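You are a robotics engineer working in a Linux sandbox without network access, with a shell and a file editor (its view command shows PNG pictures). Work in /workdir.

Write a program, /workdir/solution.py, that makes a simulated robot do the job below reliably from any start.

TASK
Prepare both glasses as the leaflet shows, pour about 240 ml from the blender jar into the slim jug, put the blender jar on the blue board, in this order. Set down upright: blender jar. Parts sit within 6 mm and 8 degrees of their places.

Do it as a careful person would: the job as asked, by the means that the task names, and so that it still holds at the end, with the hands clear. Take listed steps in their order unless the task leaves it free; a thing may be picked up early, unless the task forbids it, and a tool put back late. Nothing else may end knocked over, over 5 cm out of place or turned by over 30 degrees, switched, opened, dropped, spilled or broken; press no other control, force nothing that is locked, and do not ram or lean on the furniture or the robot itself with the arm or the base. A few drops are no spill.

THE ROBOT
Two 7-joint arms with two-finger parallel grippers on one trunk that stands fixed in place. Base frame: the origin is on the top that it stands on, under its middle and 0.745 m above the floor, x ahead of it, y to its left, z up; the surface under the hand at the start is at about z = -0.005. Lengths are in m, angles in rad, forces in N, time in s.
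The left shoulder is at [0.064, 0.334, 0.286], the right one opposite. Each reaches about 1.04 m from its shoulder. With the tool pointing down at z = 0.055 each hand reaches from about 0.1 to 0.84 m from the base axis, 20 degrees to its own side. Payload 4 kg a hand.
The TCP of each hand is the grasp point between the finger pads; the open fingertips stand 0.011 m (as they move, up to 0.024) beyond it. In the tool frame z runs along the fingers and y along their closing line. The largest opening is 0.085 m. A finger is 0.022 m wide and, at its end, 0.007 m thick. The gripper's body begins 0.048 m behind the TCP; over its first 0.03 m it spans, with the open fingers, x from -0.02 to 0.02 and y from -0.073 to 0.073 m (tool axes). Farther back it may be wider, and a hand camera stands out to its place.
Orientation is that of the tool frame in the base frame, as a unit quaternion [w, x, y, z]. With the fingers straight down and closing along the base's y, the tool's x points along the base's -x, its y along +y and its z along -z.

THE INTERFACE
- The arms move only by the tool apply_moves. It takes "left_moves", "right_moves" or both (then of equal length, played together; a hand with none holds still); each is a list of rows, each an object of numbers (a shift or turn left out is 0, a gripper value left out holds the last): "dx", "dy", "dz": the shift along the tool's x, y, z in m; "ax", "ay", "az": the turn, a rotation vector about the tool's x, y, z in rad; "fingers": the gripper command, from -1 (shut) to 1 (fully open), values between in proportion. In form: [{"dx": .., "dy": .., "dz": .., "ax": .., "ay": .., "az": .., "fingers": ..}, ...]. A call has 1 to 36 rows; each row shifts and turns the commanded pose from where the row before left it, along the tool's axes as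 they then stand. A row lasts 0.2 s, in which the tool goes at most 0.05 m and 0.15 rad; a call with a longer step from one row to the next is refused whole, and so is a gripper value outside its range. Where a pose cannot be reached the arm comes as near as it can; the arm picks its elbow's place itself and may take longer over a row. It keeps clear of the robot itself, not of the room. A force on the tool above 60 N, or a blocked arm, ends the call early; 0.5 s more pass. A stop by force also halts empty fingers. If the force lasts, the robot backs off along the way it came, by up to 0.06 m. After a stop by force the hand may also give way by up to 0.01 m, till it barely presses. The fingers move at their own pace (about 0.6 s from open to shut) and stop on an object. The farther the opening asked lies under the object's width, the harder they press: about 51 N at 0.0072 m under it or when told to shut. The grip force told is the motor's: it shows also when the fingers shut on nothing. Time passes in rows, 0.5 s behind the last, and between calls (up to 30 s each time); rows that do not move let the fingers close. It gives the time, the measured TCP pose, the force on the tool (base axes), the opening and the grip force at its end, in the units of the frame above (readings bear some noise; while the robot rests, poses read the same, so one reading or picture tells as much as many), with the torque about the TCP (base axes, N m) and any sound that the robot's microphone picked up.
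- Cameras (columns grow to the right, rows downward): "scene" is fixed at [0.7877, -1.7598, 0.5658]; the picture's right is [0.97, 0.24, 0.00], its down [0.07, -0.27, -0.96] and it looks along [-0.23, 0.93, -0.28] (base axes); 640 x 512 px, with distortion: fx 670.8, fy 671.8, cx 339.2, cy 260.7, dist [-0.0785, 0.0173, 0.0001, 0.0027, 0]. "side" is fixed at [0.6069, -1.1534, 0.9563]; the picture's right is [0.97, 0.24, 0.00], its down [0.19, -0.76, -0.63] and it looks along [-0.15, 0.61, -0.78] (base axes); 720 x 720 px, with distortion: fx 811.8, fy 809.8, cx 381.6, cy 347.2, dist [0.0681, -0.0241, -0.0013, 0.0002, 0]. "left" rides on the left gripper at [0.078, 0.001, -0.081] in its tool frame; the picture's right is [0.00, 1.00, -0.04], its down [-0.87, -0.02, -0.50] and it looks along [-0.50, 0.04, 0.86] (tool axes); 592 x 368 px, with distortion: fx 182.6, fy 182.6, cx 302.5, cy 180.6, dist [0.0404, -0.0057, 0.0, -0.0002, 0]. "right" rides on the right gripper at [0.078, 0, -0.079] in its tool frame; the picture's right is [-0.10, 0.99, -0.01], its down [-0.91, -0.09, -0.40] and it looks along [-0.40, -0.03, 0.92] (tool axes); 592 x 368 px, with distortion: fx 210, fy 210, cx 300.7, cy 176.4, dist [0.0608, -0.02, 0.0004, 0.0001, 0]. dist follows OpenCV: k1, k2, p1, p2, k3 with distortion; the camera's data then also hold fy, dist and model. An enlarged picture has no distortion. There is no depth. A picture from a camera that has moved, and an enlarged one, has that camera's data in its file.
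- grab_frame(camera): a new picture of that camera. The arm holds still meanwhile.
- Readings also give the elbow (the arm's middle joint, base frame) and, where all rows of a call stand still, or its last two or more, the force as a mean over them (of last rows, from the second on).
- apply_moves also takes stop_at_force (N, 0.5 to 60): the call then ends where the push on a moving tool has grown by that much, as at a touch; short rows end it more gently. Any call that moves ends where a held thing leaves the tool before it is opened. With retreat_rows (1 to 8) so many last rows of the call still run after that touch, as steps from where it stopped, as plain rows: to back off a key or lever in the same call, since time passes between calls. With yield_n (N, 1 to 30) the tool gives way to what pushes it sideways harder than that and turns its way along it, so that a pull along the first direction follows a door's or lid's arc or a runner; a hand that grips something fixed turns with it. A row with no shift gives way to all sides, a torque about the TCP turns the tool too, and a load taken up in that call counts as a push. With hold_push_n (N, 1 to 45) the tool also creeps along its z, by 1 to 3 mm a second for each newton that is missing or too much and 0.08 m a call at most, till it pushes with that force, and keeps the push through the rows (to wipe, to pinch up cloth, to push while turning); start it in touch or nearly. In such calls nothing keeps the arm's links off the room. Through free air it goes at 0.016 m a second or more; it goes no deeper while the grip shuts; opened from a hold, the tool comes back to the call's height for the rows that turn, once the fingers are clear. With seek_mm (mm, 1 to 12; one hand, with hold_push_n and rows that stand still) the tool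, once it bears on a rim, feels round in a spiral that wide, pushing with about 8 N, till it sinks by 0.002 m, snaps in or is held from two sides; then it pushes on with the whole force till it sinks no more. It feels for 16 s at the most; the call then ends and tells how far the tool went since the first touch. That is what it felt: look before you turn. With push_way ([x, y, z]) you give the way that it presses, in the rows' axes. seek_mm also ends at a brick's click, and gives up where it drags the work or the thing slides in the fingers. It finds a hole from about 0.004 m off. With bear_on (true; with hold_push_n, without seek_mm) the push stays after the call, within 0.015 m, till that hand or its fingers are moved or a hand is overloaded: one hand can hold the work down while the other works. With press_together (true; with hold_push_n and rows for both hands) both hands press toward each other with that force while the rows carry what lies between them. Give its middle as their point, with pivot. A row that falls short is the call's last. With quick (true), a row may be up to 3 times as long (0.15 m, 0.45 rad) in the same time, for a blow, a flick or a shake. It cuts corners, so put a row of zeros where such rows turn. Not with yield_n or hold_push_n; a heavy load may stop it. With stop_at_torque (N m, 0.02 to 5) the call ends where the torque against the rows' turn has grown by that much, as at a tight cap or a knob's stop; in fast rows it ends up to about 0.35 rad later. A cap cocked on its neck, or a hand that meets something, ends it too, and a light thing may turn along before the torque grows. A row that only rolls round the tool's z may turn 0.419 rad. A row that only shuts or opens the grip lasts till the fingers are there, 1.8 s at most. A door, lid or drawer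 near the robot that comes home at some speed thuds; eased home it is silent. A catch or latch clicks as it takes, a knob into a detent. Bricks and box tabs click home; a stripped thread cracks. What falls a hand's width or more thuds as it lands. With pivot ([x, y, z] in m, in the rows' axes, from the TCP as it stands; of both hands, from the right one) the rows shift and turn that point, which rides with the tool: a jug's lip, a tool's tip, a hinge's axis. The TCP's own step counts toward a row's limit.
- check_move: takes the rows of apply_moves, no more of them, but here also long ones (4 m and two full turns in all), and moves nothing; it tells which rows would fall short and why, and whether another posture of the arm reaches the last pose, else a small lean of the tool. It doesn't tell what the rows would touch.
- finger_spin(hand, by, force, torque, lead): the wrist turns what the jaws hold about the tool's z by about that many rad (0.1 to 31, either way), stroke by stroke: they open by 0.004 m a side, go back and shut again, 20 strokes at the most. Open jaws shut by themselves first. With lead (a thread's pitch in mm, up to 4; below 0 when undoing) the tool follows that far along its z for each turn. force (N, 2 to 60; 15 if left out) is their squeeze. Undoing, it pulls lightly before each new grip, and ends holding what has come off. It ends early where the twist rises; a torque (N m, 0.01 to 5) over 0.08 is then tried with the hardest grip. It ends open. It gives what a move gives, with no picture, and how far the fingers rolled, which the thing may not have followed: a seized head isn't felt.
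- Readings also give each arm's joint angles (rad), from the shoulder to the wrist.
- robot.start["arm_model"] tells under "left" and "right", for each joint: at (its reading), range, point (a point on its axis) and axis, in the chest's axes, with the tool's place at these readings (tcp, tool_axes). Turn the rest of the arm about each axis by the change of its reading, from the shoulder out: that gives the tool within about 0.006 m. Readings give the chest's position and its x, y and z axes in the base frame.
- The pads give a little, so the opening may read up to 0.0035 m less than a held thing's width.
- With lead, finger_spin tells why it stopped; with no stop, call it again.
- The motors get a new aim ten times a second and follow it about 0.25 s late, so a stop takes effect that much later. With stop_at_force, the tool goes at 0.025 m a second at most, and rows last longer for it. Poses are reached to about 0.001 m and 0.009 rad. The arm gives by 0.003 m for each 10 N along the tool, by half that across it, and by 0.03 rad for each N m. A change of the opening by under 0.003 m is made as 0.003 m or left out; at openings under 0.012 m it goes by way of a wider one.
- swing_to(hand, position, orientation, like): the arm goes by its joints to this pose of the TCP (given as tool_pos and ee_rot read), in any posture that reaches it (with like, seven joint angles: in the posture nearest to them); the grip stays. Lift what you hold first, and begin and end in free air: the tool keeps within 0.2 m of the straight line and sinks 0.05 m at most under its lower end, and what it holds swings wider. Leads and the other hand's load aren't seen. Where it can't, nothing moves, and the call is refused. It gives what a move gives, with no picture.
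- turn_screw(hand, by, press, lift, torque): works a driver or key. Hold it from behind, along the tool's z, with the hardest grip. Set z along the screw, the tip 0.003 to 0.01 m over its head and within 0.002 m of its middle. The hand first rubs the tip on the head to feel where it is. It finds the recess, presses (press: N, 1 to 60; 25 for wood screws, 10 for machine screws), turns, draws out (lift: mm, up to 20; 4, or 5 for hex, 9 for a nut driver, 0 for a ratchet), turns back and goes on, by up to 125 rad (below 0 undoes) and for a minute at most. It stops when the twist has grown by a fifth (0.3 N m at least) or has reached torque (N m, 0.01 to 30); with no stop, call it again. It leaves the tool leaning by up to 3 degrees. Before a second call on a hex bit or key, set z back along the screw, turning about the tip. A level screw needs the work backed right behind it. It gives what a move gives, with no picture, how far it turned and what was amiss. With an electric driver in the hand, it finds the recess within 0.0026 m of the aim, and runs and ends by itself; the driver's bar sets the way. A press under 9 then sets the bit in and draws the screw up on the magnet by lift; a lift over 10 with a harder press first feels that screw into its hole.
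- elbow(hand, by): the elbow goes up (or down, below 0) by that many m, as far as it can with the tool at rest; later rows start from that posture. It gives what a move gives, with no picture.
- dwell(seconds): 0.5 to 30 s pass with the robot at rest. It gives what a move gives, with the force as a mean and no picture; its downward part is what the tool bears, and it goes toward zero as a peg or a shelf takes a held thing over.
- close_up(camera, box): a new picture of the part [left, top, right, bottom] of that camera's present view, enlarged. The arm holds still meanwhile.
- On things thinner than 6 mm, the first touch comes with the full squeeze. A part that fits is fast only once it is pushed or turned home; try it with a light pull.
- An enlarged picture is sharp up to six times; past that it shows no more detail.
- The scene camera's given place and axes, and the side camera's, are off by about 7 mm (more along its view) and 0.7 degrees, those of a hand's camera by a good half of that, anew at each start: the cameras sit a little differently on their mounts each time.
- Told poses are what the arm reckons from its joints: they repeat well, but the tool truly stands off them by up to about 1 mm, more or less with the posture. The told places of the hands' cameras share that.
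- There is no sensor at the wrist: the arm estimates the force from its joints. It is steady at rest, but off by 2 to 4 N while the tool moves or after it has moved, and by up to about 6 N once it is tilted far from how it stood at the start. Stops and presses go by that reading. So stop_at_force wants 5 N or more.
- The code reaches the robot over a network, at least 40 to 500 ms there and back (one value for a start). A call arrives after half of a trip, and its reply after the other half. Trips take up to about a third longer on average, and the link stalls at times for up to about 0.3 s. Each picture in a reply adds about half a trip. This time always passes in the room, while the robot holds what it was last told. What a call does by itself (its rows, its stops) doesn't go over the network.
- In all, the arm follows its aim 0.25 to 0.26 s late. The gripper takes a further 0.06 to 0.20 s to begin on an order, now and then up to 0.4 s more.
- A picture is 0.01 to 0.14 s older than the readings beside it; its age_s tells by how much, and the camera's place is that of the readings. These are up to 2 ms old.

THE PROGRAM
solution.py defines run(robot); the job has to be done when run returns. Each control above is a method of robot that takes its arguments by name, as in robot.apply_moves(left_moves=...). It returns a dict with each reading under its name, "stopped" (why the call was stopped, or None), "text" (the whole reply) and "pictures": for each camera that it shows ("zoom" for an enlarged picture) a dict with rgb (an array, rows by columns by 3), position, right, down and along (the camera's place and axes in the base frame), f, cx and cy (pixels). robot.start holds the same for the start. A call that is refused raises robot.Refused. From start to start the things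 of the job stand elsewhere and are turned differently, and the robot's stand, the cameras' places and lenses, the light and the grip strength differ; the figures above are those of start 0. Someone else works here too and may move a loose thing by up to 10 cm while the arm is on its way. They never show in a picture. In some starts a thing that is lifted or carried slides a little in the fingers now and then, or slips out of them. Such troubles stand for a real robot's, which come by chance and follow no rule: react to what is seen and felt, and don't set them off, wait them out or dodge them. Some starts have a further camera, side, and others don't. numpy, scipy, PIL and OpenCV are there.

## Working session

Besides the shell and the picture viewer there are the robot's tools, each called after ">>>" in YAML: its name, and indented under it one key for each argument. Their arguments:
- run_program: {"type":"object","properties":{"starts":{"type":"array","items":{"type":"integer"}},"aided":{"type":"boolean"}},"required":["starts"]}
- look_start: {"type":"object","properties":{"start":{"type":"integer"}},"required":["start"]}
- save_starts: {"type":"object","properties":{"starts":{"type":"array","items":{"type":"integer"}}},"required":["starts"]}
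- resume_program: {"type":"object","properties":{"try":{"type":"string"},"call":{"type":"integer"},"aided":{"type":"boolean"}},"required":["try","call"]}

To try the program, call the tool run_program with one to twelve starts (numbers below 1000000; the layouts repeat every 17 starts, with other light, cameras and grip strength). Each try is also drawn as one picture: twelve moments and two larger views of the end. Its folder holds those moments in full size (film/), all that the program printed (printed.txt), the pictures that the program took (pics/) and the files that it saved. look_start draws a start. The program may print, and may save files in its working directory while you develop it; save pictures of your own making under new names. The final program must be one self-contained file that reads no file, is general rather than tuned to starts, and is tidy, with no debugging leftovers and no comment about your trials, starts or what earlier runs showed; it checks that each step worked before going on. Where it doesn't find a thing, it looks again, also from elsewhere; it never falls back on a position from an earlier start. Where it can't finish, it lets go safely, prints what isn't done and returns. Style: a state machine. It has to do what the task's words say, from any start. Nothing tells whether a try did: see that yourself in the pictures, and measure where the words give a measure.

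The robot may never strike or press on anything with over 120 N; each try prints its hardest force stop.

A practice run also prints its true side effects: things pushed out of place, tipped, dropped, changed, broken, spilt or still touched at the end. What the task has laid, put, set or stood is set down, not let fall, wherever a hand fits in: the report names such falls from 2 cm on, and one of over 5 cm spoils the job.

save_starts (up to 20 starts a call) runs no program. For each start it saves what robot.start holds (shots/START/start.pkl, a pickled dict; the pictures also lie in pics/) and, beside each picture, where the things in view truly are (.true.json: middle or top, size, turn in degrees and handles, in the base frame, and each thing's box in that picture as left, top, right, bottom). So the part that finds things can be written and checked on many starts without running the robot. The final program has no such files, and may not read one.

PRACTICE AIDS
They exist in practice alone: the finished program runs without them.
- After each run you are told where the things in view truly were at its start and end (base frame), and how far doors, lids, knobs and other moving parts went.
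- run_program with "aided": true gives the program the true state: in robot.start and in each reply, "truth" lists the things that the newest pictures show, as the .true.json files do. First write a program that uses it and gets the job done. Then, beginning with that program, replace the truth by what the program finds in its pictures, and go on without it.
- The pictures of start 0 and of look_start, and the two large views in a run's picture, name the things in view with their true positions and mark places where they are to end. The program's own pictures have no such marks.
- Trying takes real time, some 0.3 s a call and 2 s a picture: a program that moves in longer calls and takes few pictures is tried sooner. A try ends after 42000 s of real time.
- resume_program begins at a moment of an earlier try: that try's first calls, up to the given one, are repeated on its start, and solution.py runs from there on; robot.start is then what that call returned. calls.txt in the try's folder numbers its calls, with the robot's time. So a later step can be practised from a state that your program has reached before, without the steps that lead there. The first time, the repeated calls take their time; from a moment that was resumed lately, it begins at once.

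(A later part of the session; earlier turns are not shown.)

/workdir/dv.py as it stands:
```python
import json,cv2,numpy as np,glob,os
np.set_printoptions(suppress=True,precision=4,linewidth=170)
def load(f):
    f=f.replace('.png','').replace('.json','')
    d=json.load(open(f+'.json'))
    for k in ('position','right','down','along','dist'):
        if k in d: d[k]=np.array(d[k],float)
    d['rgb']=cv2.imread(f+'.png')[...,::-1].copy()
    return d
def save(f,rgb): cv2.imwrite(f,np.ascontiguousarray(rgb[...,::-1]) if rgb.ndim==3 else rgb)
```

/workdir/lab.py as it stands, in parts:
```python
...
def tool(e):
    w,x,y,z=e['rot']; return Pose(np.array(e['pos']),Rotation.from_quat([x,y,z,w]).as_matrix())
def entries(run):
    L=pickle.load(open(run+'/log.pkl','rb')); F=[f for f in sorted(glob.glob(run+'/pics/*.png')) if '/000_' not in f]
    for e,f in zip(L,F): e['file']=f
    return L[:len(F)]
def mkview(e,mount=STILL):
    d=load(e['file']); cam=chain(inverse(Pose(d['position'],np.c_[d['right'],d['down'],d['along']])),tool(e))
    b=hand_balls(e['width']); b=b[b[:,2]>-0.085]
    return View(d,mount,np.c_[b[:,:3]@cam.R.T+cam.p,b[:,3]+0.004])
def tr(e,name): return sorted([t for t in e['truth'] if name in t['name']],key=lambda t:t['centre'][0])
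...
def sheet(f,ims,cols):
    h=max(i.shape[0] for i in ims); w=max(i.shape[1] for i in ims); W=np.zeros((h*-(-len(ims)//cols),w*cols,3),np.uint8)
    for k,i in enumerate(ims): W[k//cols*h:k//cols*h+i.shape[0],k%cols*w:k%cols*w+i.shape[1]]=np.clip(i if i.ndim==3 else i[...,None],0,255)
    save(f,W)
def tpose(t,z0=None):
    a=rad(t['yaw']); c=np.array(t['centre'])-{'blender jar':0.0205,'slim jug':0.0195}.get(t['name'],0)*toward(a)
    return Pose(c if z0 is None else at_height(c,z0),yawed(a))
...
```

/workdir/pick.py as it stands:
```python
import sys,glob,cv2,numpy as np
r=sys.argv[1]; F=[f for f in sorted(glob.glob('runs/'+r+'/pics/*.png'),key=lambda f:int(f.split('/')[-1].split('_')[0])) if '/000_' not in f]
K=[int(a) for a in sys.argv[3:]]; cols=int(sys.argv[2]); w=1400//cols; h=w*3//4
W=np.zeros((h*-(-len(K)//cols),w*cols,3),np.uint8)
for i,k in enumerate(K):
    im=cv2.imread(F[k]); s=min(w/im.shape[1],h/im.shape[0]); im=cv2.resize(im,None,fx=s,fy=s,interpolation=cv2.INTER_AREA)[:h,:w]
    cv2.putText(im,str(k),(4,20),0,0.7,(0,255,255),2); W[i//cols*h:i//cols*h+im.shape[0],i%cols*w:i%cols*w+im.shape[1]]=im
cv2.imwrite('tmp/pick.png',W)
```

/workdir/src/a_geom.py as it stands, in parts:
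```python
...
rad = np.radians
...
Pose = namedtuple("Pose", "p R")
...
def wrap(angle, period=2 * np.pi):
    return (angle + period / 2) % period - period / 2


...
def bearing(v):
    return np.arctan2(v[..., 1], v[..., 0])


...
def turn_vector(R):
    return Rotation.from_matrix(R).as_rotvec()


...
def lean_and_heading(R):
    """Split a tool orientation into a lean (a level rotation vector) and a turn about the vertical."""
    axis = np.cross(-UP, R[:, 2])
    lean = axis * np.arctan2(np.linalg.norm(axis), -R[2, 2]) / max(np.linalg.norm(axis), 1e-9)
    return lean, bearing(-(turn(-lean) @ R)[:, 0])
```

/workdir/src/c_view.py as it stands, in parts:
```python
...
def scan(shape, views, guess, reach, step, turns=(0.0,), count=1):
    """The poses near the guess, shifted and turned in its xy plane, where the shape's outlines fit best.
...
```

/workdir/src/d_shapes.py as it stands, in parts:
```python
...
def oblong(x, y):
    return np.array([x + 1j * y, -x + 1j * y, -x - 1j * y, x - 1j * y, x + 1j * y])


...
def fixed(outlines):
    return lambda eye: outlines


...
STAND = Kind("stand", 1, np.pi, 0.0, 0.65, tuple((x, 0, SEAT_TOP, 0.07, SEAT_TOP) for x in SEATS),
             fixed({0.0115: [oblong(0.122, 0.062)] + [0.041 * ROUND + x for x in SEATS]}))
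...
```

```bash
cd /workdir && grep -n "" runs/046_start216/printed.txt | sed -n '50,150p' | cut -c1-130
```

```text
50:   98 short 3.6
51:   98 lower b-15 s0 f0 w 0.0723 70.4 F [-0.3 -1.1  0.6] true[ 0.3 -1.3 -0.1] y-0 t0 j3 -0.6
52:   102 fit saucer 0.73 [-1.3  0.8] 0 true[-0.1  1.7  1. ] y0 t0
53:   102 fit glass 1.38 [ 1.  -1.1] 0 true[-0.3  2.2  0.5] y-0 t0
54:   106 fit saucer 1.82 [ 2.  -0.8] 0 true[-2.7  3.3  1. ] y-0 t0
55:FETCH 106 t285 glass1
56:   108 fit glass 1.20 [2.7 0.4] 0 true[-2.8  4.2  0.5] y0 t0
57:   108 strain 0.09
58:   110 fit glass 0.91 [0.9 0.5] -0 true[2.4 3.3 0.5] y0 t0
59:   112 grasp b-15 s0 f0 w 0.0723 70.8 F [-0.2 -0.4 -1.4] true[3.4 2.9 0.5] y0 t0 j3 0.5
60:PLACE 112 t302 glass1
61:   114 carry b-15 s0 f0 w 0.0723 71.1 F [-0.6 -1.1 -0.3] true[3.8 1.1 1. ] y-0 t0 j3 0.4
62:   115 short 3.0
63:   115 lower b-15 s0 f0 w 0.0723 71.2 F [0. 0. 1.] true[3.6 1.7 0.5] y0 t0 j3 0.3
64:   119 fit saucer 0.77 [ 1.3 -0.4] 0 true[-2.1  2.8  1. ] y-0 t0
65:   119 fit glass 1.36 [ 1.3 -0.2] 0 true[-3.4  3.1  0.5] y-0 t0
66:   121 fit glass 1.32 [0.8 0.4] 0 true[-1.4  1.5  0.5] y-0 t0
67:FETCH 121 t329 ice cube0
68:   125 fit ice cube 0.91 [0.2 8.6] 0 true[-0.9  3.   1. ] y1 t0
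69:   125 strain 1.19
70:   127 fit ice cube 1.07 [ 0.8 -0.6] -0 true[-1.7  3.6  1. ] y1 t0
71:   129 grasp b-4 s0 f1 w 0.0333 56.5 F [-0.9 -0.4  1.6] true[-0.8  2.9  1.2] y0 t0 j3 -0.1
72:PLACE 129 t347 ice cube0
73:   131 carry b-4 s0 f1 w 0.0333 56.4 F [-0.3  1.7 -1.4] true[-1.7  1.4  1. ] y1 t4 j3 -0.1
74:   132 lower b-4 s0 f1 w 0.0333 56.6 F [ 0.9 -1.2  0.2] true[-2.   1.6  0.7] y1 t4 j3 -0.1
75:   137 fit glass 1.28 [0.2 0.3] 0 true[-0.8  1.6  0.5] y-0 t0
76:   137 fit ice cube 0.84 [0.5 2.4] -1 true[-0.9  1.3  1. ] y1 t0
77:   141 fit glass 1.36 [ 2.6 -0.4] 0 true[-3.4  2.9  0.5] y-0 t0
78:FETCH 141 t380 ice cube1
79:   145 fit ice cube 1.09 [ 6.6 -5.9] 65 true[2.9 1.7 1. ] y0 t0
80:   145 strain 0.84
81:   147 fit ice cube 1.05 [ 0.3 -0.7] -1 true[2.5 2.4 1. ] y1 t0
82:   149 grasp b-4 s0 f1 w 0.0333 56.5 F [1.1 0.7 1.5] true[3.  1.5 1. ] y0 t0 j3 -0.4
83:PLACE 149 t404 ice cube1
84:   151 carry b-4 s0 f1 w 0.0333 56.4 F [-0.7 -1.3 -1.6] true[-1.6  2.5  0.6] y0 t4 j3 -0.1
85:   152 lower b-4 s0 f1 w 0.0333 56.4 F [ 0.9  0.5 -0.8] true[-2.2  2.9  0.9] y-0 t4 j3 -0.1
86:   159 fit glass 1.27 [ 3.  -1.6] 0 true[-3.   3.4  0.5] y-0 t0
87:   159 fit ice cube 0.91 [-2.6  2.2] -4 true[-3.   2.8  1. ] y1 t0
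88:ROCK 159 t430 ice cube1
89:   161 fit glass 1.27 [ 3.  -1.5] 0 true[-3.   3.4  0.5] y-0 t0
90:   163 fit glass 0.78 [ 1.9 -0.5] -0 true[2.5 1.4 0.5] y-0 t0
91:   165 grasp b-20 s0 f0 w 0.0723 70.7 F [-0.4 -1.3 -0.9] true[4.  1.7 0.2] y0 t0 j3 0.3
92:   167 fit ice cube 0.75 [-3.2  2.5] -4 true[-3.2  3.  -0. ] y1 t0
93:   169 fit ice cube 0.53 [17.  -1.9] 169 true[23.4 -2.4  1. ] y-168 t1
94:   171 short 3.4
95:   171 lower b-20 s0 f0 w 0.0723 70.8 F [-0.9 -1.6 -1.1] true[3.7 1.1 0.1] y-0 t0 j3 0.3
96:   175 fit glass 1.32 [ 0.7 -0.3] 0 true[-3.7  3.2  0.5] y-0 t0
97:   175 fit ice cube 0.92 [-3.3  1.9] -1 true[-2.9  3.   1. ] y1 t0
98:   177 fit glass 1.21 [0.5 0.8] 0 true[-1.   1.1  0.5] y-0 t0
99:FETCH 177 t471 lime wheel0
100:   179 fit lime wheel 1.53 [ 3.7 -2.5] 90 true[-0.   0.1 -0.5] y1 t0
101:   179 strain 0.91
102:   181 fit lime wheel 0.86 [4.3 0.6] -0 true[-4.3 -0.7 -0.5] y2 t0
103:   183 grasp b-30 s0 f0 w 0.006 28.3 F [-0.6  0.1  1. ] true[-0.2 -0.4 -0.1] y1 t1 j3 0.2
104:PLACE 183 t487 lime wheel0
105:   185 carry b-30 s0 f0 w 0.006 28.1 F [ 0.  -1.2 -1. ] true[ 3.3  0.6 -0.9] y1 t1 j3 0.7
106:   187 short 1.8
107:   187 slot_in b-30 s0 f0 w 0.006 27.9 F [-0.1 -3.1  1.2] true[ 3.3  1.2 -0.3] y1 t1 j3 0.6
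108:   193 fit glass 1.21 [-1.7  1.9] 0 true[-1.3  1.7  0.5] y-0 t0
109:   193 fit lime wheel 1.37 [0.5 0.6] 1 true[ 1.6 -1.   0.5] y0 t0
110:   197 fit glass 1.33 [ 0.8 -0.4] 0 true[-3.8  3.2  0.5] y-0 t0
111:FETCH 197 t527 lime wheel1
112:   199 fit lime wheel 1.45 [-0.7 -0.8] 90 true[ 0.4  0.4 -0.5] y1 t0
113:   199 strain 1.00
114:   201 fit lime wheel 1.55 [-4.3  1. ] -1 true[ 3.8 -1.3 -0.5] y2 t0
115:   203 grasp b-15 s0 f0 w 0.006 25.9 F [ 0.5  0.2 -0.9] true[-0.2 -1.4 -0.6] y1 t1 j3 0.2
116:PLACE 203 t547 lime wheel1
117:   205 carry b-15 s0 f0 w 0.006 26.1 F [-0.8 -0.2  1. ] true[ 0.7 -2.9 -1. ] y0 t0 j3 0.5
118:   207 slot_in b-15 s0 f0 w 0.006 25.7 F [-0.3 -0.4  0.7] true[ 1.1 -2.8 -0.6] y0 t0 j3 0.5
119:   211 fit glass 1.16 [2.8 0.2] 0 true[-3.8  3.6  0.5] y-0 t0
120:   211 fit lime wheel 1.50 [ 0.9 -1.1] 0 true[-2.9  5.1  0.5] y-0 t0
121:   215 fit stand 0.82 [0.1 0.7] 0 true[-1.3  2.4  1. ] y0 t0
122:ROCK 215 t580 lime wheel1
123:   219 fit glass 1.19 [ 1.9 -0.4] -0 true[-3.   3.5  0.5] y-0 t0
124:   221 fit glass 0.74 [2.1 0.6] 0 true[0.6 3.2 0.5] y-0 t0
125:   223 fit glass 1.23 [-0.  -0.2] 0 true[2.7 4.  0.5] y-0 t0
126:   226 grasp b-20 s0 f0 w 0.0723 70.6 F [1.1 0.1 0.1] true[3.1 4.  0.7] y-0 t0 j3 0.4
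127:   228 fit ice cube 0.62 [-2.7  4.6] 0 true[-2.7  0.7  1. ] y1 t0
128:   230 fit ice cube 0.62 [-1.4  3.6] -91 true[-1.6 -4.1  1. ] y91 t0
129:   232 fit ice cube 0.66 [-2.2  2.4] -82 true[-2.6 -3.5  1. ] y94 t0
130:   234 fit ice cube 0.63 [-3.   2.4] -74 true[-2.8 -2.3  1. ] y97 t0
131:   236 fit ice cube 0.60 [-3.6  0.9] -60 true[-3.5 -2.1  1. ] y95 t0
132:   238 fit ice cube 0.60 [-3.4 -0.5] -49 true[-3.8 -1.4  1. ] y95 t0
133:   240 fit ice cube 0.64 [-3.9 -0.4] -37 true[-2.6 -0.4  1. ] y95 t0
134:   242 fit ice cube 0.62 [-5.7 -1.8] 71 true[1.4 1.6 1. ] y-1 t0
135:   244 fit ice cube 0.63 [-3.7 -0.5] -37 true[-3.7 -0.4  1. ] y95 t0
136:   246 fit ice cube 0.62 [-6.2 -1.3] 70 true[1.2 1.  1. ] y-1 t0
137:   248 fit ice cube 0.61 [-4.  -0.8] -36 true[-3.7 -1.   1. ] y94 t0
138:   250 fit ice cube 0.63 [-4.9 -1.8] 69 true[1.1 2.4 1. ] y-0 t0
139:   252 fit ice cube 0.63 [-3.3 -0.8] -37 true[-3.3 -0.3  1. ] y95 t0
140:   254 fit ice cube 0.62 [-5.4 -1.6] 70 true[1.1 1.8 1. ] y-1 t0
141:   256 fit ice cube 0.62 [-3.6 -1. ] -36 true[-3.2 -0.   1. ] y94 t0
142:   258 fit ice cube 0.62 [-3.8 -1.4] -24 true[-3.3  0.2  1. ] y93 t0
143:   260 fit ice cube 0.64 [-5.2 -3.4] 79 true[2.7 1.3 1. ] y2 t0
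144:   262 fit ice cube 0.66 [-3.3 -2.3] 55 true[-0.1  4.2  1. ] y14 t0
145:   264 fit ice cube 0.61 [-3.9  0.2] -37 true[-3.2 -0.8  1. ] y95 t0
146:   266 fit ice cube 0.63 [-3.9 -1.8] -24 true[-3.3  0.6  1. ] y93 t0
147:   269 lower b-20 s0 f0 w 0.0723 70.6 F [ 0.  -1.   3.7] true[ 4.6 -0.1  1.3] y-0 t0 j3 0.2
148:   273 fit glass 1.26 [-0.9 -1.1] -0 true[-3.5  2.9  0.5] y-0 t0
149:   273 fit lime wheel 0.18 [-12.7  10.6] -17 true[ 23.6 -22.    0.5] y-83 t0
150:   275 fit glass 1.10 [-1.3 -0.9] -0 true[-3.2  2.8  0.5] y-0 t0
```

```bash
cd /workdir && head -48 runs/046_start216/printed.txt | cut -c1-150; python pick.py 046_start216 3 2 3 4 5 6 7 8 9 10
```

```text
SURVEY 1 t3 saucer0
   20 z0 0.0083 by 0.0013 [0.009]
   20 survey stand:3 blender jar:5 saucer:2 saucer:1 ice dish:2 glass:4 glass:2 slim jug:6 lime wheel:3 lime wheel:1 ice cube:6 ice cube:11
TOUCH 20 t48 saucer0
   22 fit stand 0.96 [-0.5 -0.8] -1 true[-1.3  2.9  0.7] y0 t0
   24 short 7.6
   27 fit stand 1.03 [ 0.2 -0. ] -0 true[-1.5  2.9  0.7] y1 t0
   27 z0 0.0080 by -0.0003 [0.009]
   29 fit stand 1.04 [-0.3 -0.2] -0 true[-1.2  3.1  1. ] y1 t0
FETCH 29 t83 saucer0
   31 fit saucer 2.08 [-0.1 -1. ] -0 true[0.6 0.8 1. ] y0 t0
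   31 strain 0.38
   33 fit saucer 1.07 [1.  0.2] -0 true[-0.9  0.8  1. ] y0 t0
   35 grasp b37 s-90 f0 w 0.0048 68.9 F [-2.3 -1.5  0.4] true[0.2 1.1 0.5] y-0 t0 j3 -0.6
PLACE 35 t101 saucer0
   37 carry b37 s-90 f0 w 0.0048 69.0 F [-0.8 -2.2 -1.7] true[-2.  -0.7  0.4] y-0 t1 j3 -0.6
   38 lower b37 s-90 f0 w 0.0048 67.9 F [-0.5 -3.2  2.1] true[-1.9 -0.4  0.4] y0 t0 j3 -0.6
   42 fit stand 0.96 [0.1 0.3] 0 true[-1.3  2.8  1. ] y0 t0
   42 fit saucer 1.68 [-0.6 -0.6] 0 true[-1.4  1.6  1. ] y0 t0
   44 fit stand 0.98 [-0.3 -0. ] 0 true[-1.   2.8  1. ] y0 t0
FETCH 44 t122 saucer1
   46 fit saucer 2.06 [0.4 0.1] -0 true[-0.1  1.4  1. ] y0 t0
   46 strain 0.39
   48 fit saucer 0.93 [1.  1.6] -0 true[-2.3 -1.3  1. ] y0 t0
   50 grasp b37 s-90 f0 w 0.0039 67.5 F [-0.3 -2.2  0.5] true[-1.3 -0.7  0.6] y0 t1 j3 0.2
PLACE 50 t138 saucer1
!!STOP 52 141.5 stopped in row 4 (right hand): the held thing left the tool; the commanded pose is now the measured one
place: stopped in row 4 (right hand): the held thing left the tool; the commanded pose is now the measured one
RECOVER 52 t142 saucer1
   72 survey stand:3 blender jar:5 saucer:2 ice dish:3 glass:5 glass:2 slim jug:6 lime wheel:1 lime wheel:4 ice cube:7 ice cube:12 saucer:3
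   74 fit stand 0.89 [-1.2 -0.7] -0 true[-0.6  3.2  1. ] y0 t0
FETCH 74 t199 saucer1
   76 fit saucer 2.06 [-0.2  0. ] 0 true[0.3 2.1 1. ] y0 t0
   76 strain 0.40
   78 fit saucer 1.02 [0.9 1.7] 0 true[-2.8 -0.8  1. ] y0 t0
   80 grasp b37 s-90 f0 w 0.0039 68.0 F [ 0.5 -2.2  1.2] true[-1.5  0.1  0.4] y0 t1 j3 -0.2
PLACE 80 t215 saucer1
   82 carry b37 s-90 f0 w 0.0039 67.4 F [-0.4 -2.3 -0.7] true[-1.9 -0.4 -0. ] y0 t2 j3 -0.3
   83 lower b37 s-90 f0 w 0.0039 67.1 F [-2.9 -1.1  3.3] true[-2.1 -0.5 -0.2] y0 t1 j3 -0.3
   87 fit stand 0.94 [0.6 0. ] 0 true[-1.2  3.2  1. ] y0 t0
   87 fit saucer 1.85 [ 0.2 -1.4] 0 true[-0.9  3.9  1. ] y-0 t0
   89 fit saucer 1.98 [-1.1  0. ] 0 true[-0.8  1.7  1. ] y0 t0
FETCH 89 t240 glass0
   91 fit glass 1.24 [-2.1 -0.8] 0 true[-0.1  1.3  0.5] y-0 t0
   91 strain 0.14
   93 fit glass 0.82 [-1.5  0.6] -0 true[ 0.9 -1.8  0.5] y-0 t0
   95 grasp b-15 s0 f0 w 0.0723 70.2 F [-1.9 -1.8  0.5] true[-0.2 -1.8 -0.1] y0 t0 j3 -0.7
PLACE 95 t254 glass0
```

View /workdir/tmp/pick.png

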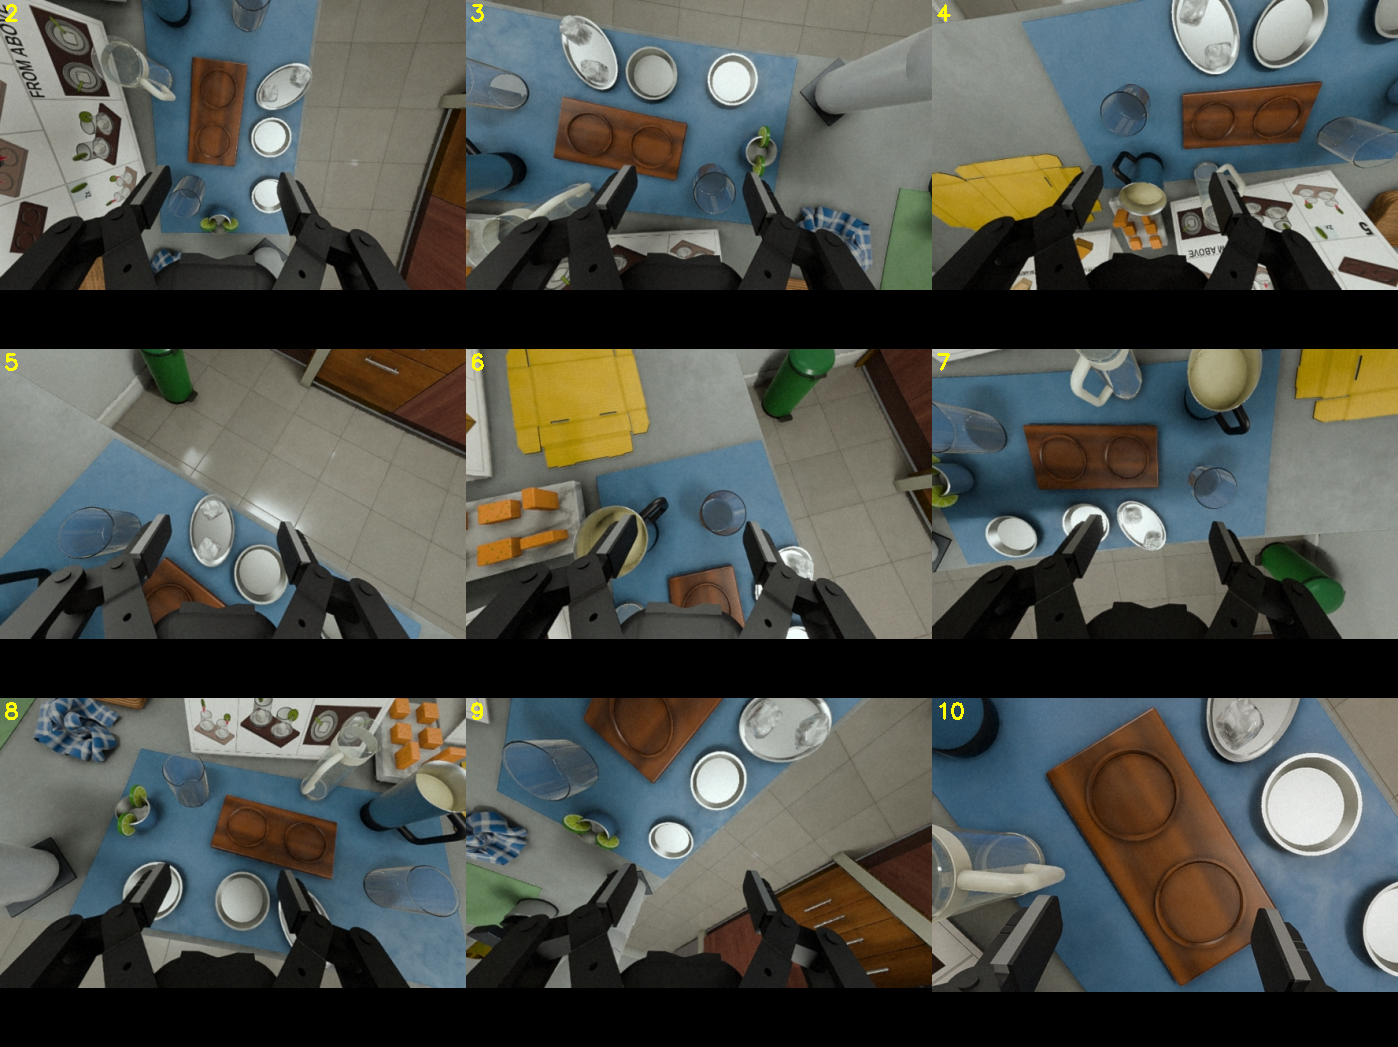

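```bash
cd /workdir && cat > t40.py <<'EOF'
from lab import *
import re
np.set_printoptions(suppress=True,precision=2,linewidth=200)
run=sys.argv[1]; L=entries(run); m=Pose(*L[-1]['mount']); print('mount',m.p*1000,np.degrees(turn_vector(m.R)))
P={}
for l in open(run+'/printed.txt'):
    x=re.match(r'\s+(\d+) fit (stand|glass|saucer) (\S+) .*true\[([^\]]*)\]',l)
    if x: P.setdefault(int(x[1]),(x[2],x[3],np.array(x[4].split(),float)))
for e in L:
    if e['n'] in P and e['tag'] in('inspect','touch') and e['n']<int(sys.argv[2]):
        t=tool(e); lean,h=lean_and_heading(t.R)
        print(e['n'],*P[e['n']],t.p,'head %.0f lean %.0f'%(np.degrees(h),np.degrees(np.linalg.norm(lean))),np.array(e['joints']))
EOF
python t40.py runs/046_start216 280
```

```text
mount [-0.87  0.41 -0.69] [0.13 0.27 0.1 ]
22 stand 0.96 [-1.3  2.9  0.7] [ 0.47 -0.53  0.18] head 90 lean 28 [-0.44  0.48 -0.44  1.86  0.84  1.01 -2.05]
27 stand 1.03 [-1.5  2.9  0.7] [ 0.47 -0.53  0.18] head 91 lean 28 [-0.42  0.47 -0.41  1.86  0.83  1.   -2.03]
29 stand 1.04 [-1.2  3.1  1. ] [ 0.47 -0.53  0.18] head 91 lean 28 [-0.43  0.47 -0.42  1.86  0.84  1.01 -2.04]
42 stand 0.96 [-1.3  2.8  1. ] [ 0.47 -0.52  0.18] head 91 lean 28 [-0.14  0.43 -0.02  1.87  0.66  0.89 -1.88]
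44 stand 0.98 [-1.   2.8  1. ] [ 0.47 -0.52  0.18] head 90 lean 28 [-0.14  0.43 -0.02  1.87  0.66  0.89 -1.89]
74 stand 0.89 [-0.6  3.2  1. ] [ 0.47 -0.52  0.18] head 91 lean 28 [-0.48  0.49 -0.5   1.86  0.87  1.03 -2.06]
87 stand 0.94 [-1.2  3.2  1. ] [ 0.47 -0.52  0.18] head 90 lean 28 [-0.38  0.46 -0.35  1.87  0.81  0.98 -2.02]
89 saucer 1.98 [-0.8  1.7  1. ] [ 0.45 -0.47  0.19] head 64 lean 20 [-0.34  0.49 -0.36  1.72  0.52  1.18 -2.28]
102 saucer 0.73 [-0.1  1.7  1. ] [ 0.45 -0.47  0.19] head 64 lean 20 [-0.3   0.48 -0.3   1.73  0.5   1.16 -2.25]
106 saucer 1.82 [-2.7  3.3  1. ] [ 0.47 -0.63  0.18] head -153 lean 28 [-1.12  0.55 -0.3   1.7  -0.43  0.85  1.62]
119 saucer 0.77 [-2.1  2.8  1. ] [ 0.47 -0.62  0.18] head -153 lean 28 [-1.14  0.55 -0.33  1.71 -0.43  0.84  1.62]
121 glass 1.32 [-1.4  1.5  0.5] [ 0.45 -0.46  0.19] head 64 lean 20 [ 0.33  0.5   0.6   1.76  0.08  1.04 -1.84]
137 glass 1.28 [-0.8  1.6  0.5] [ 0.45 -0.47  0.19] head 64 lean 20 [ 0.03  0.46  0.17  1.74  0.29  1.08 -2.04]
141 glass 1.36 [-3.4  2.9  0.5] [ 0.47 -0.63  0.18] head -152 lean 28 [-1.12  0.55 -0.3   1.7  -0.43  0.85  1.63]
159 glass 1.27 [-3.   3.4  0.5] [ 0.47 -0.62  0.18] head -152 lean 28 [-1.12  0.55 -0.31  1.71 -0.42  0.84  1.62]
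175 glass 1.32 [-3.7  3.2  0.5] [ 0.47 -0.63  0.18] head -153 lean 28 [-1.13  0.55 -0.32  1.7  -0.43  0.85  1.62]
177 glass 1.21 [-1.   1.1  0.5] [ 0.45 -0.47  0.19] head 64 lean 20 [ 0.32  0.5   0.6   1.75  0.07  1.05 -1.84]
193 glass 1.21 [-1.3  1.7  0.5] [ 0.45 -0.46  0.19] head 64 lean 20 [-0.01  0.46  0.13  1.73  0.3   1.1  -2.06]
197 glass 1.33 [-3.8  3.2  0.5] [ 0.47 -0.63  0.18] head -153 lean 28 [-1.12  0.55 -0.3   1.7  -0.43  0.85  1.62]
211 glass 1.16 [-3.8  3.6  0.5] [ 0.47 -0.63  0.19] head -153 lean 28 [-0.84  0.52  0.12  1.72 -0.69  0.95  1.84]
215 stand 0.82 [-1.3  2.4  1. ] [ 0.47 -0.52  0.18] head 90 lean 28 [ 0.17  0.45  0.4   1.88  0.44  0.8  -1.68]
273 glass 1.26 [-3.5  2.9  0.5] [ 0.47 -0.62  0.18] head -152 lean 28 [-1.19  0.56 -0.4   1.71 -0.37  0.83  1.58]
275 glass 1.10 [-3.2  2.8  0.5] [ 0.48 -0.64  0.19] head -152 lean 20 [-1.03  0.57 -0.29  1.56 -0.22  0.93  1.4 ]
```

```bash
cd /workdir && cat > t41.py <<'EOF'
from lab import *
import re
np.set_printoptions(suppress=True,precision=1,linewidth=200,sign=' ',floatmode='fixed')
for run in sys.argv[1:]:
    L={e['n']:e for e in entries(run)}; D={}; last=None
    for l in open(run+'/printed.txt'):
        x=re.match(r'\s+(\d+) fit (stand|glass|ice cube) (\S+) .*true\[([^\]]*)\]',l)
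        if not x or int(x[1]) not in L: continue
        e=L[int(x[1])]; err=np.array(x[4].split(),float)[:2]
        if e['tag'] not in ('inspect','touch') or np.linalg.norm(err)>8: continue
        h=np.degrees(lean_and_heading(tool(e).R)[1]); st=tpose(tr(e,'teak')[0])
        if x[2]=='stand':
            if 'g0' not in D: D.setdefault('st',[]).append([*err,h])
        elif x[2]=='glass':
            side=int((e['guess'][1]-st.p)@st.R[:,0]>0); D.setdefault('g%d'%side,[]).append([*err,h]); last=err
        else: D.setdefault('i%d'%side,[]).append([*(err-last),h])
    s=np.median(D['st'],0)
    print(run[5:],'st',s[:2],'%.0f'%s[2],*['%s %s %.0f'%(k,np.median(D[k],0)[:2]-s[:2],np.median(D[k],0)[2]) for k in ('g0','g1')],*['%s %s'%(k,np.median(D[k],0)[:2]) for k in ('i0','i1')])
EOF
python t41.py runs/027_* runs/041_* runs/046_*
```

```text
027_start10 st [ 1.1  0.3] 84 g0 [-0.5  0.0] 55 g1 [-1.2 -0.4] -156 i0 [-0.1  0.2] i1 [ 0.0  0.4]
027_start12 st [ 0.6 -0.3] -149 g0 [-0.9  0.1] -115 g1 [-0.2  0.6] -152 i0 [-0.2  0.3] i1 [ 0.1  0.2]
027_start23 st [ 0.3  0.1] -145 g0 [-0.8  0.1] -111 g1 [-0.8  0.1] -148 i0 [ 0.1 -0.0] i1 [ 0.5 -0.2]
027_start26 st [ 1.2 -0.8] 89 g0 [-1.0  0.7] 61 g1 [-0.8  0.6] 87 i0 [-0.1 -0.0] i1 [-0.1 -0.0]
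027_start7 st [ 0.2 -0.2] 156 g0 [ 1.2  0.3] 99 g1 [ 0.4 -0.5] 153 i0 [-0.6 -0.2] i1 [-0.4  0.8]
027_start8 st [-1.1 -1.2] -152 g0 [ 0.1  1.1] -119 g1 [-0.1  1.4] 146 i0 [ 0.2 -0.2] i1 [ 0.7 -0.3]
041_start204 st [ 0.3 -0.7] -149 g0 [-1.0  0.6] -116 g1 [ 0.2  1.2] 150 i0 [ 0.1  0.3] i1 [ 0.0 -0.4]
041_start205 st [-0.1 -0.6] -149 g0 [-0.8  0.7] -116 g1 [-0.5  1.5] -152 i0 [ 0.3  0.1] i1 [ 0.2 -0.4]
041_start206 st [ 0.3 -0.0] 92 g0 [ 0.2 -0.4] 66 g1 [-0.8  0.6] 149 i0 [ 0.2  0.3] i1 [ 0.2 -0.0]
041_start207 st [-0.4 -1.6] -149 g0 [-0.7  0.5] -117 g1 [-0.4  0.6] -151 i0 [ 0.4  0.3] i1 [ 0.5  0.6]
041_start208 st [-0.3  0.0] -150 g0 [-0.1 -0.1] -118 g1 [ 0.8  0.2] 149 i0 [ 0.4  0.8] i1 [-0.2  0.2]
041_start209 st [-0.3  0.5] -148 g0 [-0.1 -0.4] -115 g1 [-0.2  0.4] -150 i0 [-0.2  0.2] i1 [-0.5 -0.1]
041_start210 st [ 0.6 -0.3] 97 g0 [-0.1 -0.2] 72 g1 [-1.0  0.0] -146 i0 [ 0.2  0.3] i1 [-0.1  0.5]
041_start211 st [-0.5  0.2] -144 g0 [ 0.2 -0.1] -141 g1 [-0.2  0.2] -147 i0 [-0.4 -0.2] i1 [ 0.1  0.0]
046_start212 st [ 1.1 -0.4] -152 g0 [-0.6  0.6] -119 g1 [-0.4  0.4] -154 i0 [-0.7  0.3] i1 [-0.3  1.2]
046_start213 st [-0.1  0.2] 89 g0 [-0.1 -0.0] 62 g1 [-1.3  0.2] -153 i0 [ 0.4  0.5] i1 [ 0.7 -0.1]
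046_start214 st [ 0.6 -1.4] 85 g0 [ 0.0  0.8] 56 g1 [-0.8  2.3] -156 i0 [-0.3  0.9] i1 [ 0.0 -0.7]
046_start215 st [ 0.2  0.6] -117 g0 [-0.5 -0.2] -114 g1 [-0.2  0.0] -150 i0 [-0.2  0.2] i1 [-0.4 -0.1]
046_start216 st [-1.2  2.9] 91 g0 [ 0.2 -1.3] 64 g1 [-2.4  0.2] -153 i0 [-0.1 -0.3] i1 [ 0.4 -0.4]
046_start217 st [ 0.2 -0.3] -121 g0 [-0.8  0.8] -116 g1 [-0.9  0.5] -155 i0 [-0.9 -0.4] i1 [ 0.3  0.1]
046_start218 st [-0.6  0.8] -149 g0 [-0.4 -0.4] -115 g1 [-0.2  0.5] -152 i0 [ 0.2 -0.1] i1 [ 0.0  0.0]
046_start219 st [ 0.9 -0.1] 92 g0 [-0.3 -0.2] 65 g1 [-1.1  0.9] -149 i0 [ 0.2  0.9] i1 [-0.3  0.5]
046_start220 st [ 0.6 -0.5] -152 g0 [-0.7 -0.3] -120 g1 [-0.4 -0.3] -153 i0 [ 0.0  0.1] i1 [ 0.2  0.5]
```

```bash
cd /workdir && grep -v "strain\|short" runs/046_start213/printed.txt | sed -n '/FETCH.*glass0/,/GAUGE/p' | cut -c1-120; grep END runs/046_start213/printed.txt
```

```text
FETCH 59 t151 glass0
   61 fit glass 1.30 [-1.8  0.3] 0 true[-0.3  0.2 -0.4] y0 t0
   63 fit glass 0.88 [-0.6  0.6] -0 true[ 0.8 -0.9 -0.4] y-0 t0
   65 grasp b-15 s0 f0 w 0.0725 54.4 F [-2.7  1.4  0.7] true[ 0.1  0.3 -0.8] y-0 t0 j3 -0.0
PLACE 65 t165 glass0
   67 carry b-15 s0 f0 w 0.0725 54.3 F [-1.7  0.2 -0.8] true[ 0.6  0.5 -0.5] y0 t0 j3 0.1
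   68 lower b-15 s0 f0 w 0.0719 52.2 F [-0.9  1.4  2.2] true[-0.3 -0.4 -1.4] y0 t0 j3 0.1
   72 fit saucer 0.72 [ 1.5 -0.9] 0 true[-1.2 -1.4  0.1] y0 t0
   72 fit glass 1.46 [-1.1 -0.6] 0 true[-0.2  0.6 -0.4] y0 t0
   74 fit saucer 1.87 [ 0.3 -1.4] 0 true[-1.7  0.1  0.1] y0 t0
FETCH 74 t189 glass1
   76 fit glass 1.36 [-0.3 -0. ] 0 true[-0.9  0.8 -0.4] y-0 t0
   78 fit glass 1.00 [0.1 0.2] -0 true[ 0.  -1.4 -0.4] y-0 t0
   80 grasp b15 s0 f0 w 0.0716 48.0 F [-2.5  1.2  0.3] true[-0.4 -1.2 -0.1] y0 t0 j3 -0.1
PLACE 80 t203 glass1
   82 carry b15 s0 f0 w 0.0716 48.9 F [-1.   0.8  1.1] true[-0.8 -0.7  0.7] y0 t0 j3 -0.4
   83 lower b15 s0 f0 w 0.0716 48.6 F [-1.5  1.7  6.6] true[-1.  -0.6  0.1] y0 t0 j3 -0.4
   87 fit saucer 0.79 [ 0.6 -0.9] 0 true[-1.9 -0.3  0.1] y0 t0
   87 fit glass 1.47 [1.7 0.4] 0 true[-1.6  0.  -0.4] y-0 t0
   91 fit glass 1.43 [ 0.4 -1.3] 0 true[-0.2  0.5 -0.4] y0 t0
FETCH 91 t232 ice cube0
   93 fit ice cube 0.82 [1.1 2.4] 31 true[0.1 1.  0.1] y0 t0
   95 fit ice cube 1.03 [ 0.2 -0.7] 1 true[-0.1  1.7  0.1] y-1 t0
   97 grasp b-4 s0 f1 w 0.0332 40.9 F [-1.7 -0.1  2.9] true[-0.6  1.1  0.3] y0 t0 j3 -0.3
PLACE 97 t246 ice cube0
   99 carry b-4 s0 f1 w 0.0332 40.9 F [-1.3  0.4  1.5] true[-1.   0.6 -0.2] y1 t4 j3 -0.2
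   100 lower b-4 s0 f1 w 0.0332 40.0 F [-2.6  1.3 -0.4] true[-0.9  0.6  0.3] y1 t4 j3 -0.2
   105 fit glass 1.45 [ 0.4 -1.8] 0 true[-0.1 -0.5 -0.4] y0 t0
   105 fit ice cube 0.75 [-3.1 -5.1] 2 true[0.3 0.3 0.1] y0 t0
   107 fit stand 0.92 [0.  0.7] -0 true[ 0.5 -2.   0.1] y0 t0
ROCK 107 t271 ice cube0
   109 fit glass 1.47 [ 0.5 -2.6] 0 true[-0.3 -0.3 -0.4] y-0 t0
   111 fit glass 0.94 [-0.8  0.6] 0 true[ 0.8 -0.2 -0.4] y0 t0
   113 grasp b-20 s0 f0 w 0.0728 53.9 F [-0.6 -0.8  1.5] true[ 0.5  0.6 -0.3] y-0 t0 j3 -0.2
   115 fit ice cube 0.71 [-1.7 -6.5] -2 true[-2.   1.  -0.9] y4 t0
   117 fit ice cube 0.68 [-1.9 -5.7] -3 true[-1.1  1.   0.1] y5 t0
   119 fit ice cube 0.67 [-1.9 -0.6] 1 true[-0.5  0.9  0.1] y2 t0
   121 lower b-20 s0 f0 w 0.0728 53.5 F [-1.3  0.9  2.1] true[ 0.4 -0.5 -0.6] y0 t0 j3 -0.2
   125 fit glass 1.49 [ 0.2 -0.5] 0 true[-0.1  0.4 -0.4] y-0 t0
   125 fit ice cube 0.81 [-2.7  0.2] 2 true[-0.2  0.1  0.1] y0 t0
   129 fit glass 1.47 [ 2.  -1.3] 0 true[-1.3  0.2 -0.4] y0 t0
FETCH 129 t311 ice cube1
   133 fit ice cube 0.87 [-9.3  7. ] 58 true[-0.3  0.4  0.1] y0 t0
   135 fit ice cube 1.10 [ 0.1 -1. ] -0 true[-0.4  1.4  0.1] y0 t0
   137 grasp b-4 s0 f1 w 0.0332 40.9 F [-2.3  1.   1.1] true[-0.1  0.6  0.3] y-0 t0 j3 -0.4
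PLACE 137 t334 ice cube1
   139 carry b-4 s0 f1 w 0.0332 41.2 F [-2.2  0.3  0.3] true[-0.5 -0.1  0.7] y0 t4 j3 -0.2
   140 lower b-4 s0 f1 w 0.0332 41.9 F [-2.1  1.3  1.5] true[-0.8  0.8  0.2] y-0 t4 j3 -0.2
   147 fit glass 1.49 [ 2.6 -2.3] 0 true[-1.2  0.5 -0.4] y0 t0
   147 fit ice cube 1.07 [ 1.4 -0.5] -1 true[-0.5  0.4  0.1] y-0 t0
   151 fit stand 0.93 [ 0.2 -0.1] 0 true[ 0.3 -1.9  0.1] y0 t0
ROCK 151 t369 ice cube1
   155 fit glass 1.43 [ 2.6 -2.1] 0 true[-1.4  0.5 -0.4] y0 t0
   157 fit glass 0.90 [0.4 0.8] 0 true[ 0.4  0.4 -0.4] y-0 t0
   159 grasp b-20 s0 f0 w 0.0728 54.3 F [-0.6 -0.3  1.2] true[1.1 0.7 0. ] y0 t0 j3 0.4
   161 fit ice cube 0.65 [ 0.4 -0.1] -0 true[ 0.4 -0.1  0.1] y-0 t0
   163 lower b-20 s0 f0 w 0.0728 53.9 F [-0.6 -0.4  1.5] true[ 1.   0.6 -0.1] y0 t0 j3 0.4
   167 fit glass 1.45 [0.9 0.3] 0 true[-1.2  0.7 -0.4] y0 t0
   167 fit ice cube 1.08 [ 0.9 -0.9] -1 true[-0.6  0.3  0.1] y-0 t0
   171 fit glass 1.47 [ 0.1 -0.4] 0 true[-0.2  0.4 -0.4] y-0 t0
FETCH 171 t415 lime wheel0
   173 fit lime wheel 1.43 [ 1.3 -5. ] 89 true[-0.2 -0.2  0.6] y0 t0
   175 fit lime wheel 1.05 [5.  0.4] -1 true[-4.8 -0.3  0.6] y1 t0
   177 grasp b-30 s0 f0 w 0.0059 68.2 F [-1.   2.8  1.6] true[ 0.2 -0.7  0.2] y1 t1 j3 -0.3
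PLACE 177 t431 lime wheel0
   179 carry b-30 s0 f0 w 0.0059 68.4 F [-1.1  0.2  2. ] true[ 0.7 -0.5 -0.3] y-0 t0 j3 0.1
   181 slot_in b-30 s0 f0 w 0.0059 67.8 F [-0.8 -1.   3.6] true[ 0.5 -0.  -0.3] y-0 t0 j3 0.1
   185 fit glass 1.35 [-2.1 -0.1] 0 true[-0.8 -0.  -0.4] y-0 t0
   185 fit lime wheel 1.39 [ 0.2 -1. ] 0 true[-0.  -0.3 -0.4] y-0 t0
   187 fit glass 1.45 [ 1.  -0.1] 0 true[-1.3  1.2 -0.4] y0 t0
FETCH 187 t462 lime wheel1
   189 fit lime wheel 1.59 [1.5 3.5] 89 true[0.6 0.2 0.6] y0 t0
   191 fit lime wheel 1.44 [ 1.8 -0.3] 0 true[-1.2  0.5  0.6] y0 t0
   193 grasp b10 s0 f0 w 0.0059 26.4 F [-2.4  0.8 -0.2] true[0.4 0.4 1.4] y0 t1 j3 0.5
PLACE 193 t478 lime wheel1
   195 carry b10 s0 f0 w 0.0059 26.2 F [-1.7  0.8  0.1] true[ 1.4 -1.3  0.9] y0 t0 j3 0.2
   197 slot_in b10 s0 f0 w 0.0059 26.5 F [-0.9 -0.2  1. ] true[ 1.4 -1.   0.6] y0 t0 j3 0.1
   201 fit glass 1.41 [ 0.5 -0.2] 0 true[-1.5  0.5 -0.4] y0 t0
   201 fit lime wheel 1.86 [-0.2  0.5] 1 true[-1.3  0.9 -0.4] y-1 t0
   205 fit glass 1.31 [-1.8 -0.1] 0 true[-1.1 -0.  -0.4] y-0 t0
   205 fit lime wheel 1.39 [ 0.2 -1. ] 0 true[ 0.2 -0.2 -0.4] y-0 t0
   209 fit glass 1.40 [ 0.7 -0.1] 0 true[-1.7  0.4 -0.4] y0 t0
   209 fit lime wheel 1.87 [-0.3  0.6] 1 true[-1.4  0.7 -0.4] y-1 t0
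   213 fit glass 1.32 [-1.8  0. ] 0 true[-1.1 -0.1 -0.4] y-0 t0
   213 fit ice cube 0.77 [-2.9  0.2] 1 true[-0.3  0.4  0.1] y-0 t0
   217 fit glass 1.39 [ 0.6 -0.4] 0 true[-1.6  0.8 -0.4] y0 t0
   217 fit ice cube 0.97 [ 1.1 -0.8] -1 true[-0.5  0.9  0.1] y-0 t0
GAUGE 217 t543 
END saucer true[-1.  -0.1  0. ] y0 t0 true[-0.4  0.   0. ] y0 t0
END glass true[-3.2  2.  -0.5] y0 t0 true[-1.2  2.1 -0.5] y-0 t0
END ice cube true[-5.3  2.6  0. ] y1 t0 true[0.9 1.5 0. ] y-1 t0
END lime wheel true[ 3.2 -1.9 -0.5] y0 t0 true[-0.5  2.5 -0.5] y0 t0
END [('jug', 0, 0.073), ('jar', 0, 0.062)]
```

```bash
cd /workdir && cat > t42.py <<'EOF'
from lab import *
np.set_printoptions(suppress=True,precision=1,linewidth=200,sign=' ',floatmode='fixed')
def browns(v,t0,w):
    r,g,b=np.moveaxis(cv2.GaussianBlur(v.rgb.astype(np.float32),(0,0),0.7),2,0)
    m=np.clip((np.log((r+8)/(b+8))-t0)/w+0.5,0,1); u=copy(v); u.rgb=np.dstack([100+100*m]*3); return u
OUT=fixed({0.0105:[oblong(0.122,0.062)]})
def f2(shape,v,g):
    r=scan(shape,[v],g,0.02,0.001,rad(np.arange(-10,11,5)))[0].pose
    return scan(shape,[v],r,0.003,0.0005,rad(np.arange(-6,7)))[0]
ims=[]; E=[]
for run in sys.argv[1:]:
    L=entries(run); m=Pose(*L[-1]['mount']); S=[e for e in L if e['guess'] and e['guess'][0]=='stand' and e['tag']=='inspect']
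    for e in (S[0],S[-1]):
        v=mkview(e,m); g=Pose(*e['guess'][1:]); t=tpose(tr(e,'teak')[0]); o=[]; row=[]
        for sh,u in ((STAND.shape,v),(OUT,browns(v,-0.1,0.3)),(OUT,browns(v,0.1,0.3))):
            p,s=f2(sh,u,g); d=((t.p-p.p)@p.R*1000)[:2]; y=np.degrees(wrap(bearing((p.R.T@t.R)[:,0]),np.pi)); o.append('%.2f %s %4.1f'%(s,d,y)); row.append([*d,y,s])
        E.append(row); print(run[5:],'%3d'%e['n'],*o,sep=' | ')
    ims+=[cv2.resize(x.astype(np.uint8),(300,240)) for x in (v.rgb,browns(v,-0.1,0.3).rgb)]
E=np.array(E); np.set_printoptions(precision=2)
print(E[0::2].std(0),E[1::2].std(0),(E[1::2]-E[0::2]).std(0),E.mean(0),sep='\n')
sheet('tmp/a.png',ims[:20],4)
EOF
python t42.py runs/046_* runs/041_*
```

```text
046_start212 |  31 | 1.21 [ 0.8 -0.3] -0.2 | 1.13 [-2.5 -0.6] -0.2 | 1.63 [-1.9 -0.4] -0.2
046_start212 | 109 | 0.90 [ 1.9 -0.3] -0.2 | 0.94 [-1.7 -0.2] -0.2 | 1.45 [ 2.1 -0.1] -0.2
046_start213 |  29 | 1.10 [-0.1  0.1] -0.1 | 1.54 [-2.8  0.3] -0.1 | 1.75 [ 1.9  0.3] -0.1
046_start213 | 151 | 0.93 [ 0.3 -1.9]  0.1 | 1.32 [-1.8  0.8]  0.1 | 1.42 [ 0.6  0.6]  0.1
046_start214 |  29 | 1.01 [ 0.3 -1.2]  0.8 | 0.89 [-3.0 -1.6]  0.7 | 1.00 [-2.6 -0.7]  0.7
046_start214 | 158 | 0.75 [ 0.7 -0.2]  0.3 | 0.78 [-2.8 -1.4]  0.3 | 0.88 [-2.3 -0.0]  0.3
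046_start215 |  63 | 1.16 [-0.3  0.7] -0.3 | 1.64 [ 1.9  0.8] -0.3 | 1.56 [ 1.1  0.7] -0.3
046_start215 | 161 | 0.86 [-1.1  0.3] -0.3 | 1.45 [ 0.6  0.6] -0.3 | 1.33 [ 0.3  0.5] -0.3
046_start216 |  29 | 1.04 [-1.3  3.1]  0.6 | 1.00 [-4.1  2.6]  0.6 | 1.29 [-3.6  3.1]  0.6
046_start216 | 215 | 0.82 [-1.3  2.4]  0.1 | 0.75 [-4.6  3.4]  0.1 | 0.97 [-4.1  2.4]  0.1
046_start217 |  31 | 1.09 [-0.0 -0.1] -0.1 | 1.83 [ 1.8  0.2] -0.1 | 1.60 [ 1.6  0.1] -0.1
046_start217 | 147 | 0.93 [ 1.0 -0.6]  0.1 | 1.62 [ 1.4 -0.3]  0.1 | 1.42 [ 0.4 -0.3]  0.1
046_start218 |  81 | 1.13 [-0.4 -0.0]  0.4 | 1.14 [-3.4  0.4]  0.4 | 1.70 [ 1.8  0.4]  0.4
046_start218 | 260 | 0.89 [ 0.5  0.8]  0.5 | 0.93 [-2.7  0.8]  0.5 | 1.54 [ 1.6  1.0]  0.5
046_start219 |  29 | 0.98 [ 0.4 -0.0]  0.3 | 1.40 [-2.3  0.2]  0.3 | 1.56 [-1.8  0.2]  0.3
046_start219 |  57 | 1.01 [ 1.1 -0.1]  0.3 | 1.39 [-2.2  0.1]  0.3 | 1.68 [-1.6  0.0]  0.3
046_start220 |  31 | 1.06 [ 0.4 -0.3]  0.1 | 1.35 [-2.4 -0.0]  0.1 | 1.60 [ 2.5  0.2]  0.1
046_start220 |  59 | 1.13 [ 0.5 -0.4] -0.1 | 1.33 [-2.3 -0.3] -0.1 | 1.69 [-1.9 -0.2] -0.1
041_start204 |  31 | 1.01 [ 0.4 -0.8] -0.3 | 1.43 [-3.0 -0.1] -0.1 | 1.76 [-2.6 -0.1] -0.1
041_start204 |  87 | 0.96 [ 0.5 -0.3] -0.1 | 1.46 [-2.8  0.4] -0.3 | 1.77 [-2.5  0.3] -0.3
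041_start205 |  31 | 1.08 [-0.1 -0.6]  0.2 | 1.48 [ 2.0 -0.2]  0.2 | 1.66 [ 1.7 -0.1]  0.2
041_start205 | 139 | 0.78 [ 0.4 -0.3]  0.3 | 1.30 [ 0.8 -0.1]  0.3 | 1.41 [ 0.1 -0.1]  0.3
041_start206 |  29 | 1.09 [-0.3  0.3] -0.3 | 1.41 [-3.4  0.3] -0.2 | 1.77 [ 1.6  0.3] -0.2
041_start206 |  57 | 1.08 [ 0.7 -0.4] -0.3 | 1.35 [ 2.8 -0.2] -0.3 | 1.70 [ 2.4 -0.4] -0.3
041_start207 |  31 | 1.14 [-0.8 -1.4] -0.6 | 1.24 [-3.9 -1.1] -0.4 | 1.66 [-3.5 -1.1] -0.4
041_start207 | 243 | 0.88 [ 0.2 -1.4] -0.4 | 1.03 [-3.5 -1.3] -0.4 | 1.48 [-3.1 -1.1] -0.4
041_start208 |  31 | 1.31 [-0.7  0.1] -0.0 | 1.04 [-3.8  0.0] -0.0 | 1.44 [-3.4  0.2] -0.0
041_start208 |  63 | 1.20 [-0.4 -0.1] -0.0 | 1.12 [ 2.6 -0.1] -0.0 | 1.55 [-3.4 -0.0] -0.0
041_start209 |  31 | 1.06 [-0.4  0.1] -0.4 | 1.56 [ 1.7  0.7] -0.3 | 1.72 [ 1.3  0.5] -0.3
041_start209 |  87 | 1.02 [ 0.4  0.8] -0.3 | 1.56 [ 1.8  1.0] -0.3 | 1.70 [ 1.5  1.0] -0.3
041_start210 |  29 | 1.09 [ 0.2 -0.3]  0.6 | 0.95 [-2.7 -1.1]  0.6 | 1.09 [-2.3  0.1]  0.6
041_start210 |  57 | 0.92 [ 2.1 -0.8]  0.4 | 0.98 [-1.6 -0.9]  0.6 | 1.17 [-1.1 -0.5]  0.6
041_start211 |  31 | 1.27 [-0.6  0.2] -0.1 | 1.20 [ 2.4 -0.2] -0.1 | 1.55 [-3.4  0.1] -0.1
041_start211 | 218 | 0.85 [ 0.4 -0.1] -0.1 | 1.00 [-3.5 -0.4] -0.1 | 1.36 [ 1.5 -0.2] -0.1
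[[ 0.51  0.94  0.39  0.09]
 [ 2.37  0.89  0.33  0.26]
 [ 2.30  0.83  0.33  0.22]]
[[ 0.83  0.91  0.27  0.12]
 [ 2.24  1.05  0.30  0.26]
 [ 2.02  0.77  0.30  0.24]]
[[ 0.57  0.69  0.20  0.13]
 [ 2.63  0.37  0.17  0.11]
 [ 2.01  0.43  0.17  0.14]]
[[ 0.16 -0.09  0.03  1.02]
 [-1.38  0.08  0.03  1.25]
 [-0.62  0.20  0.03  1.50]]
```

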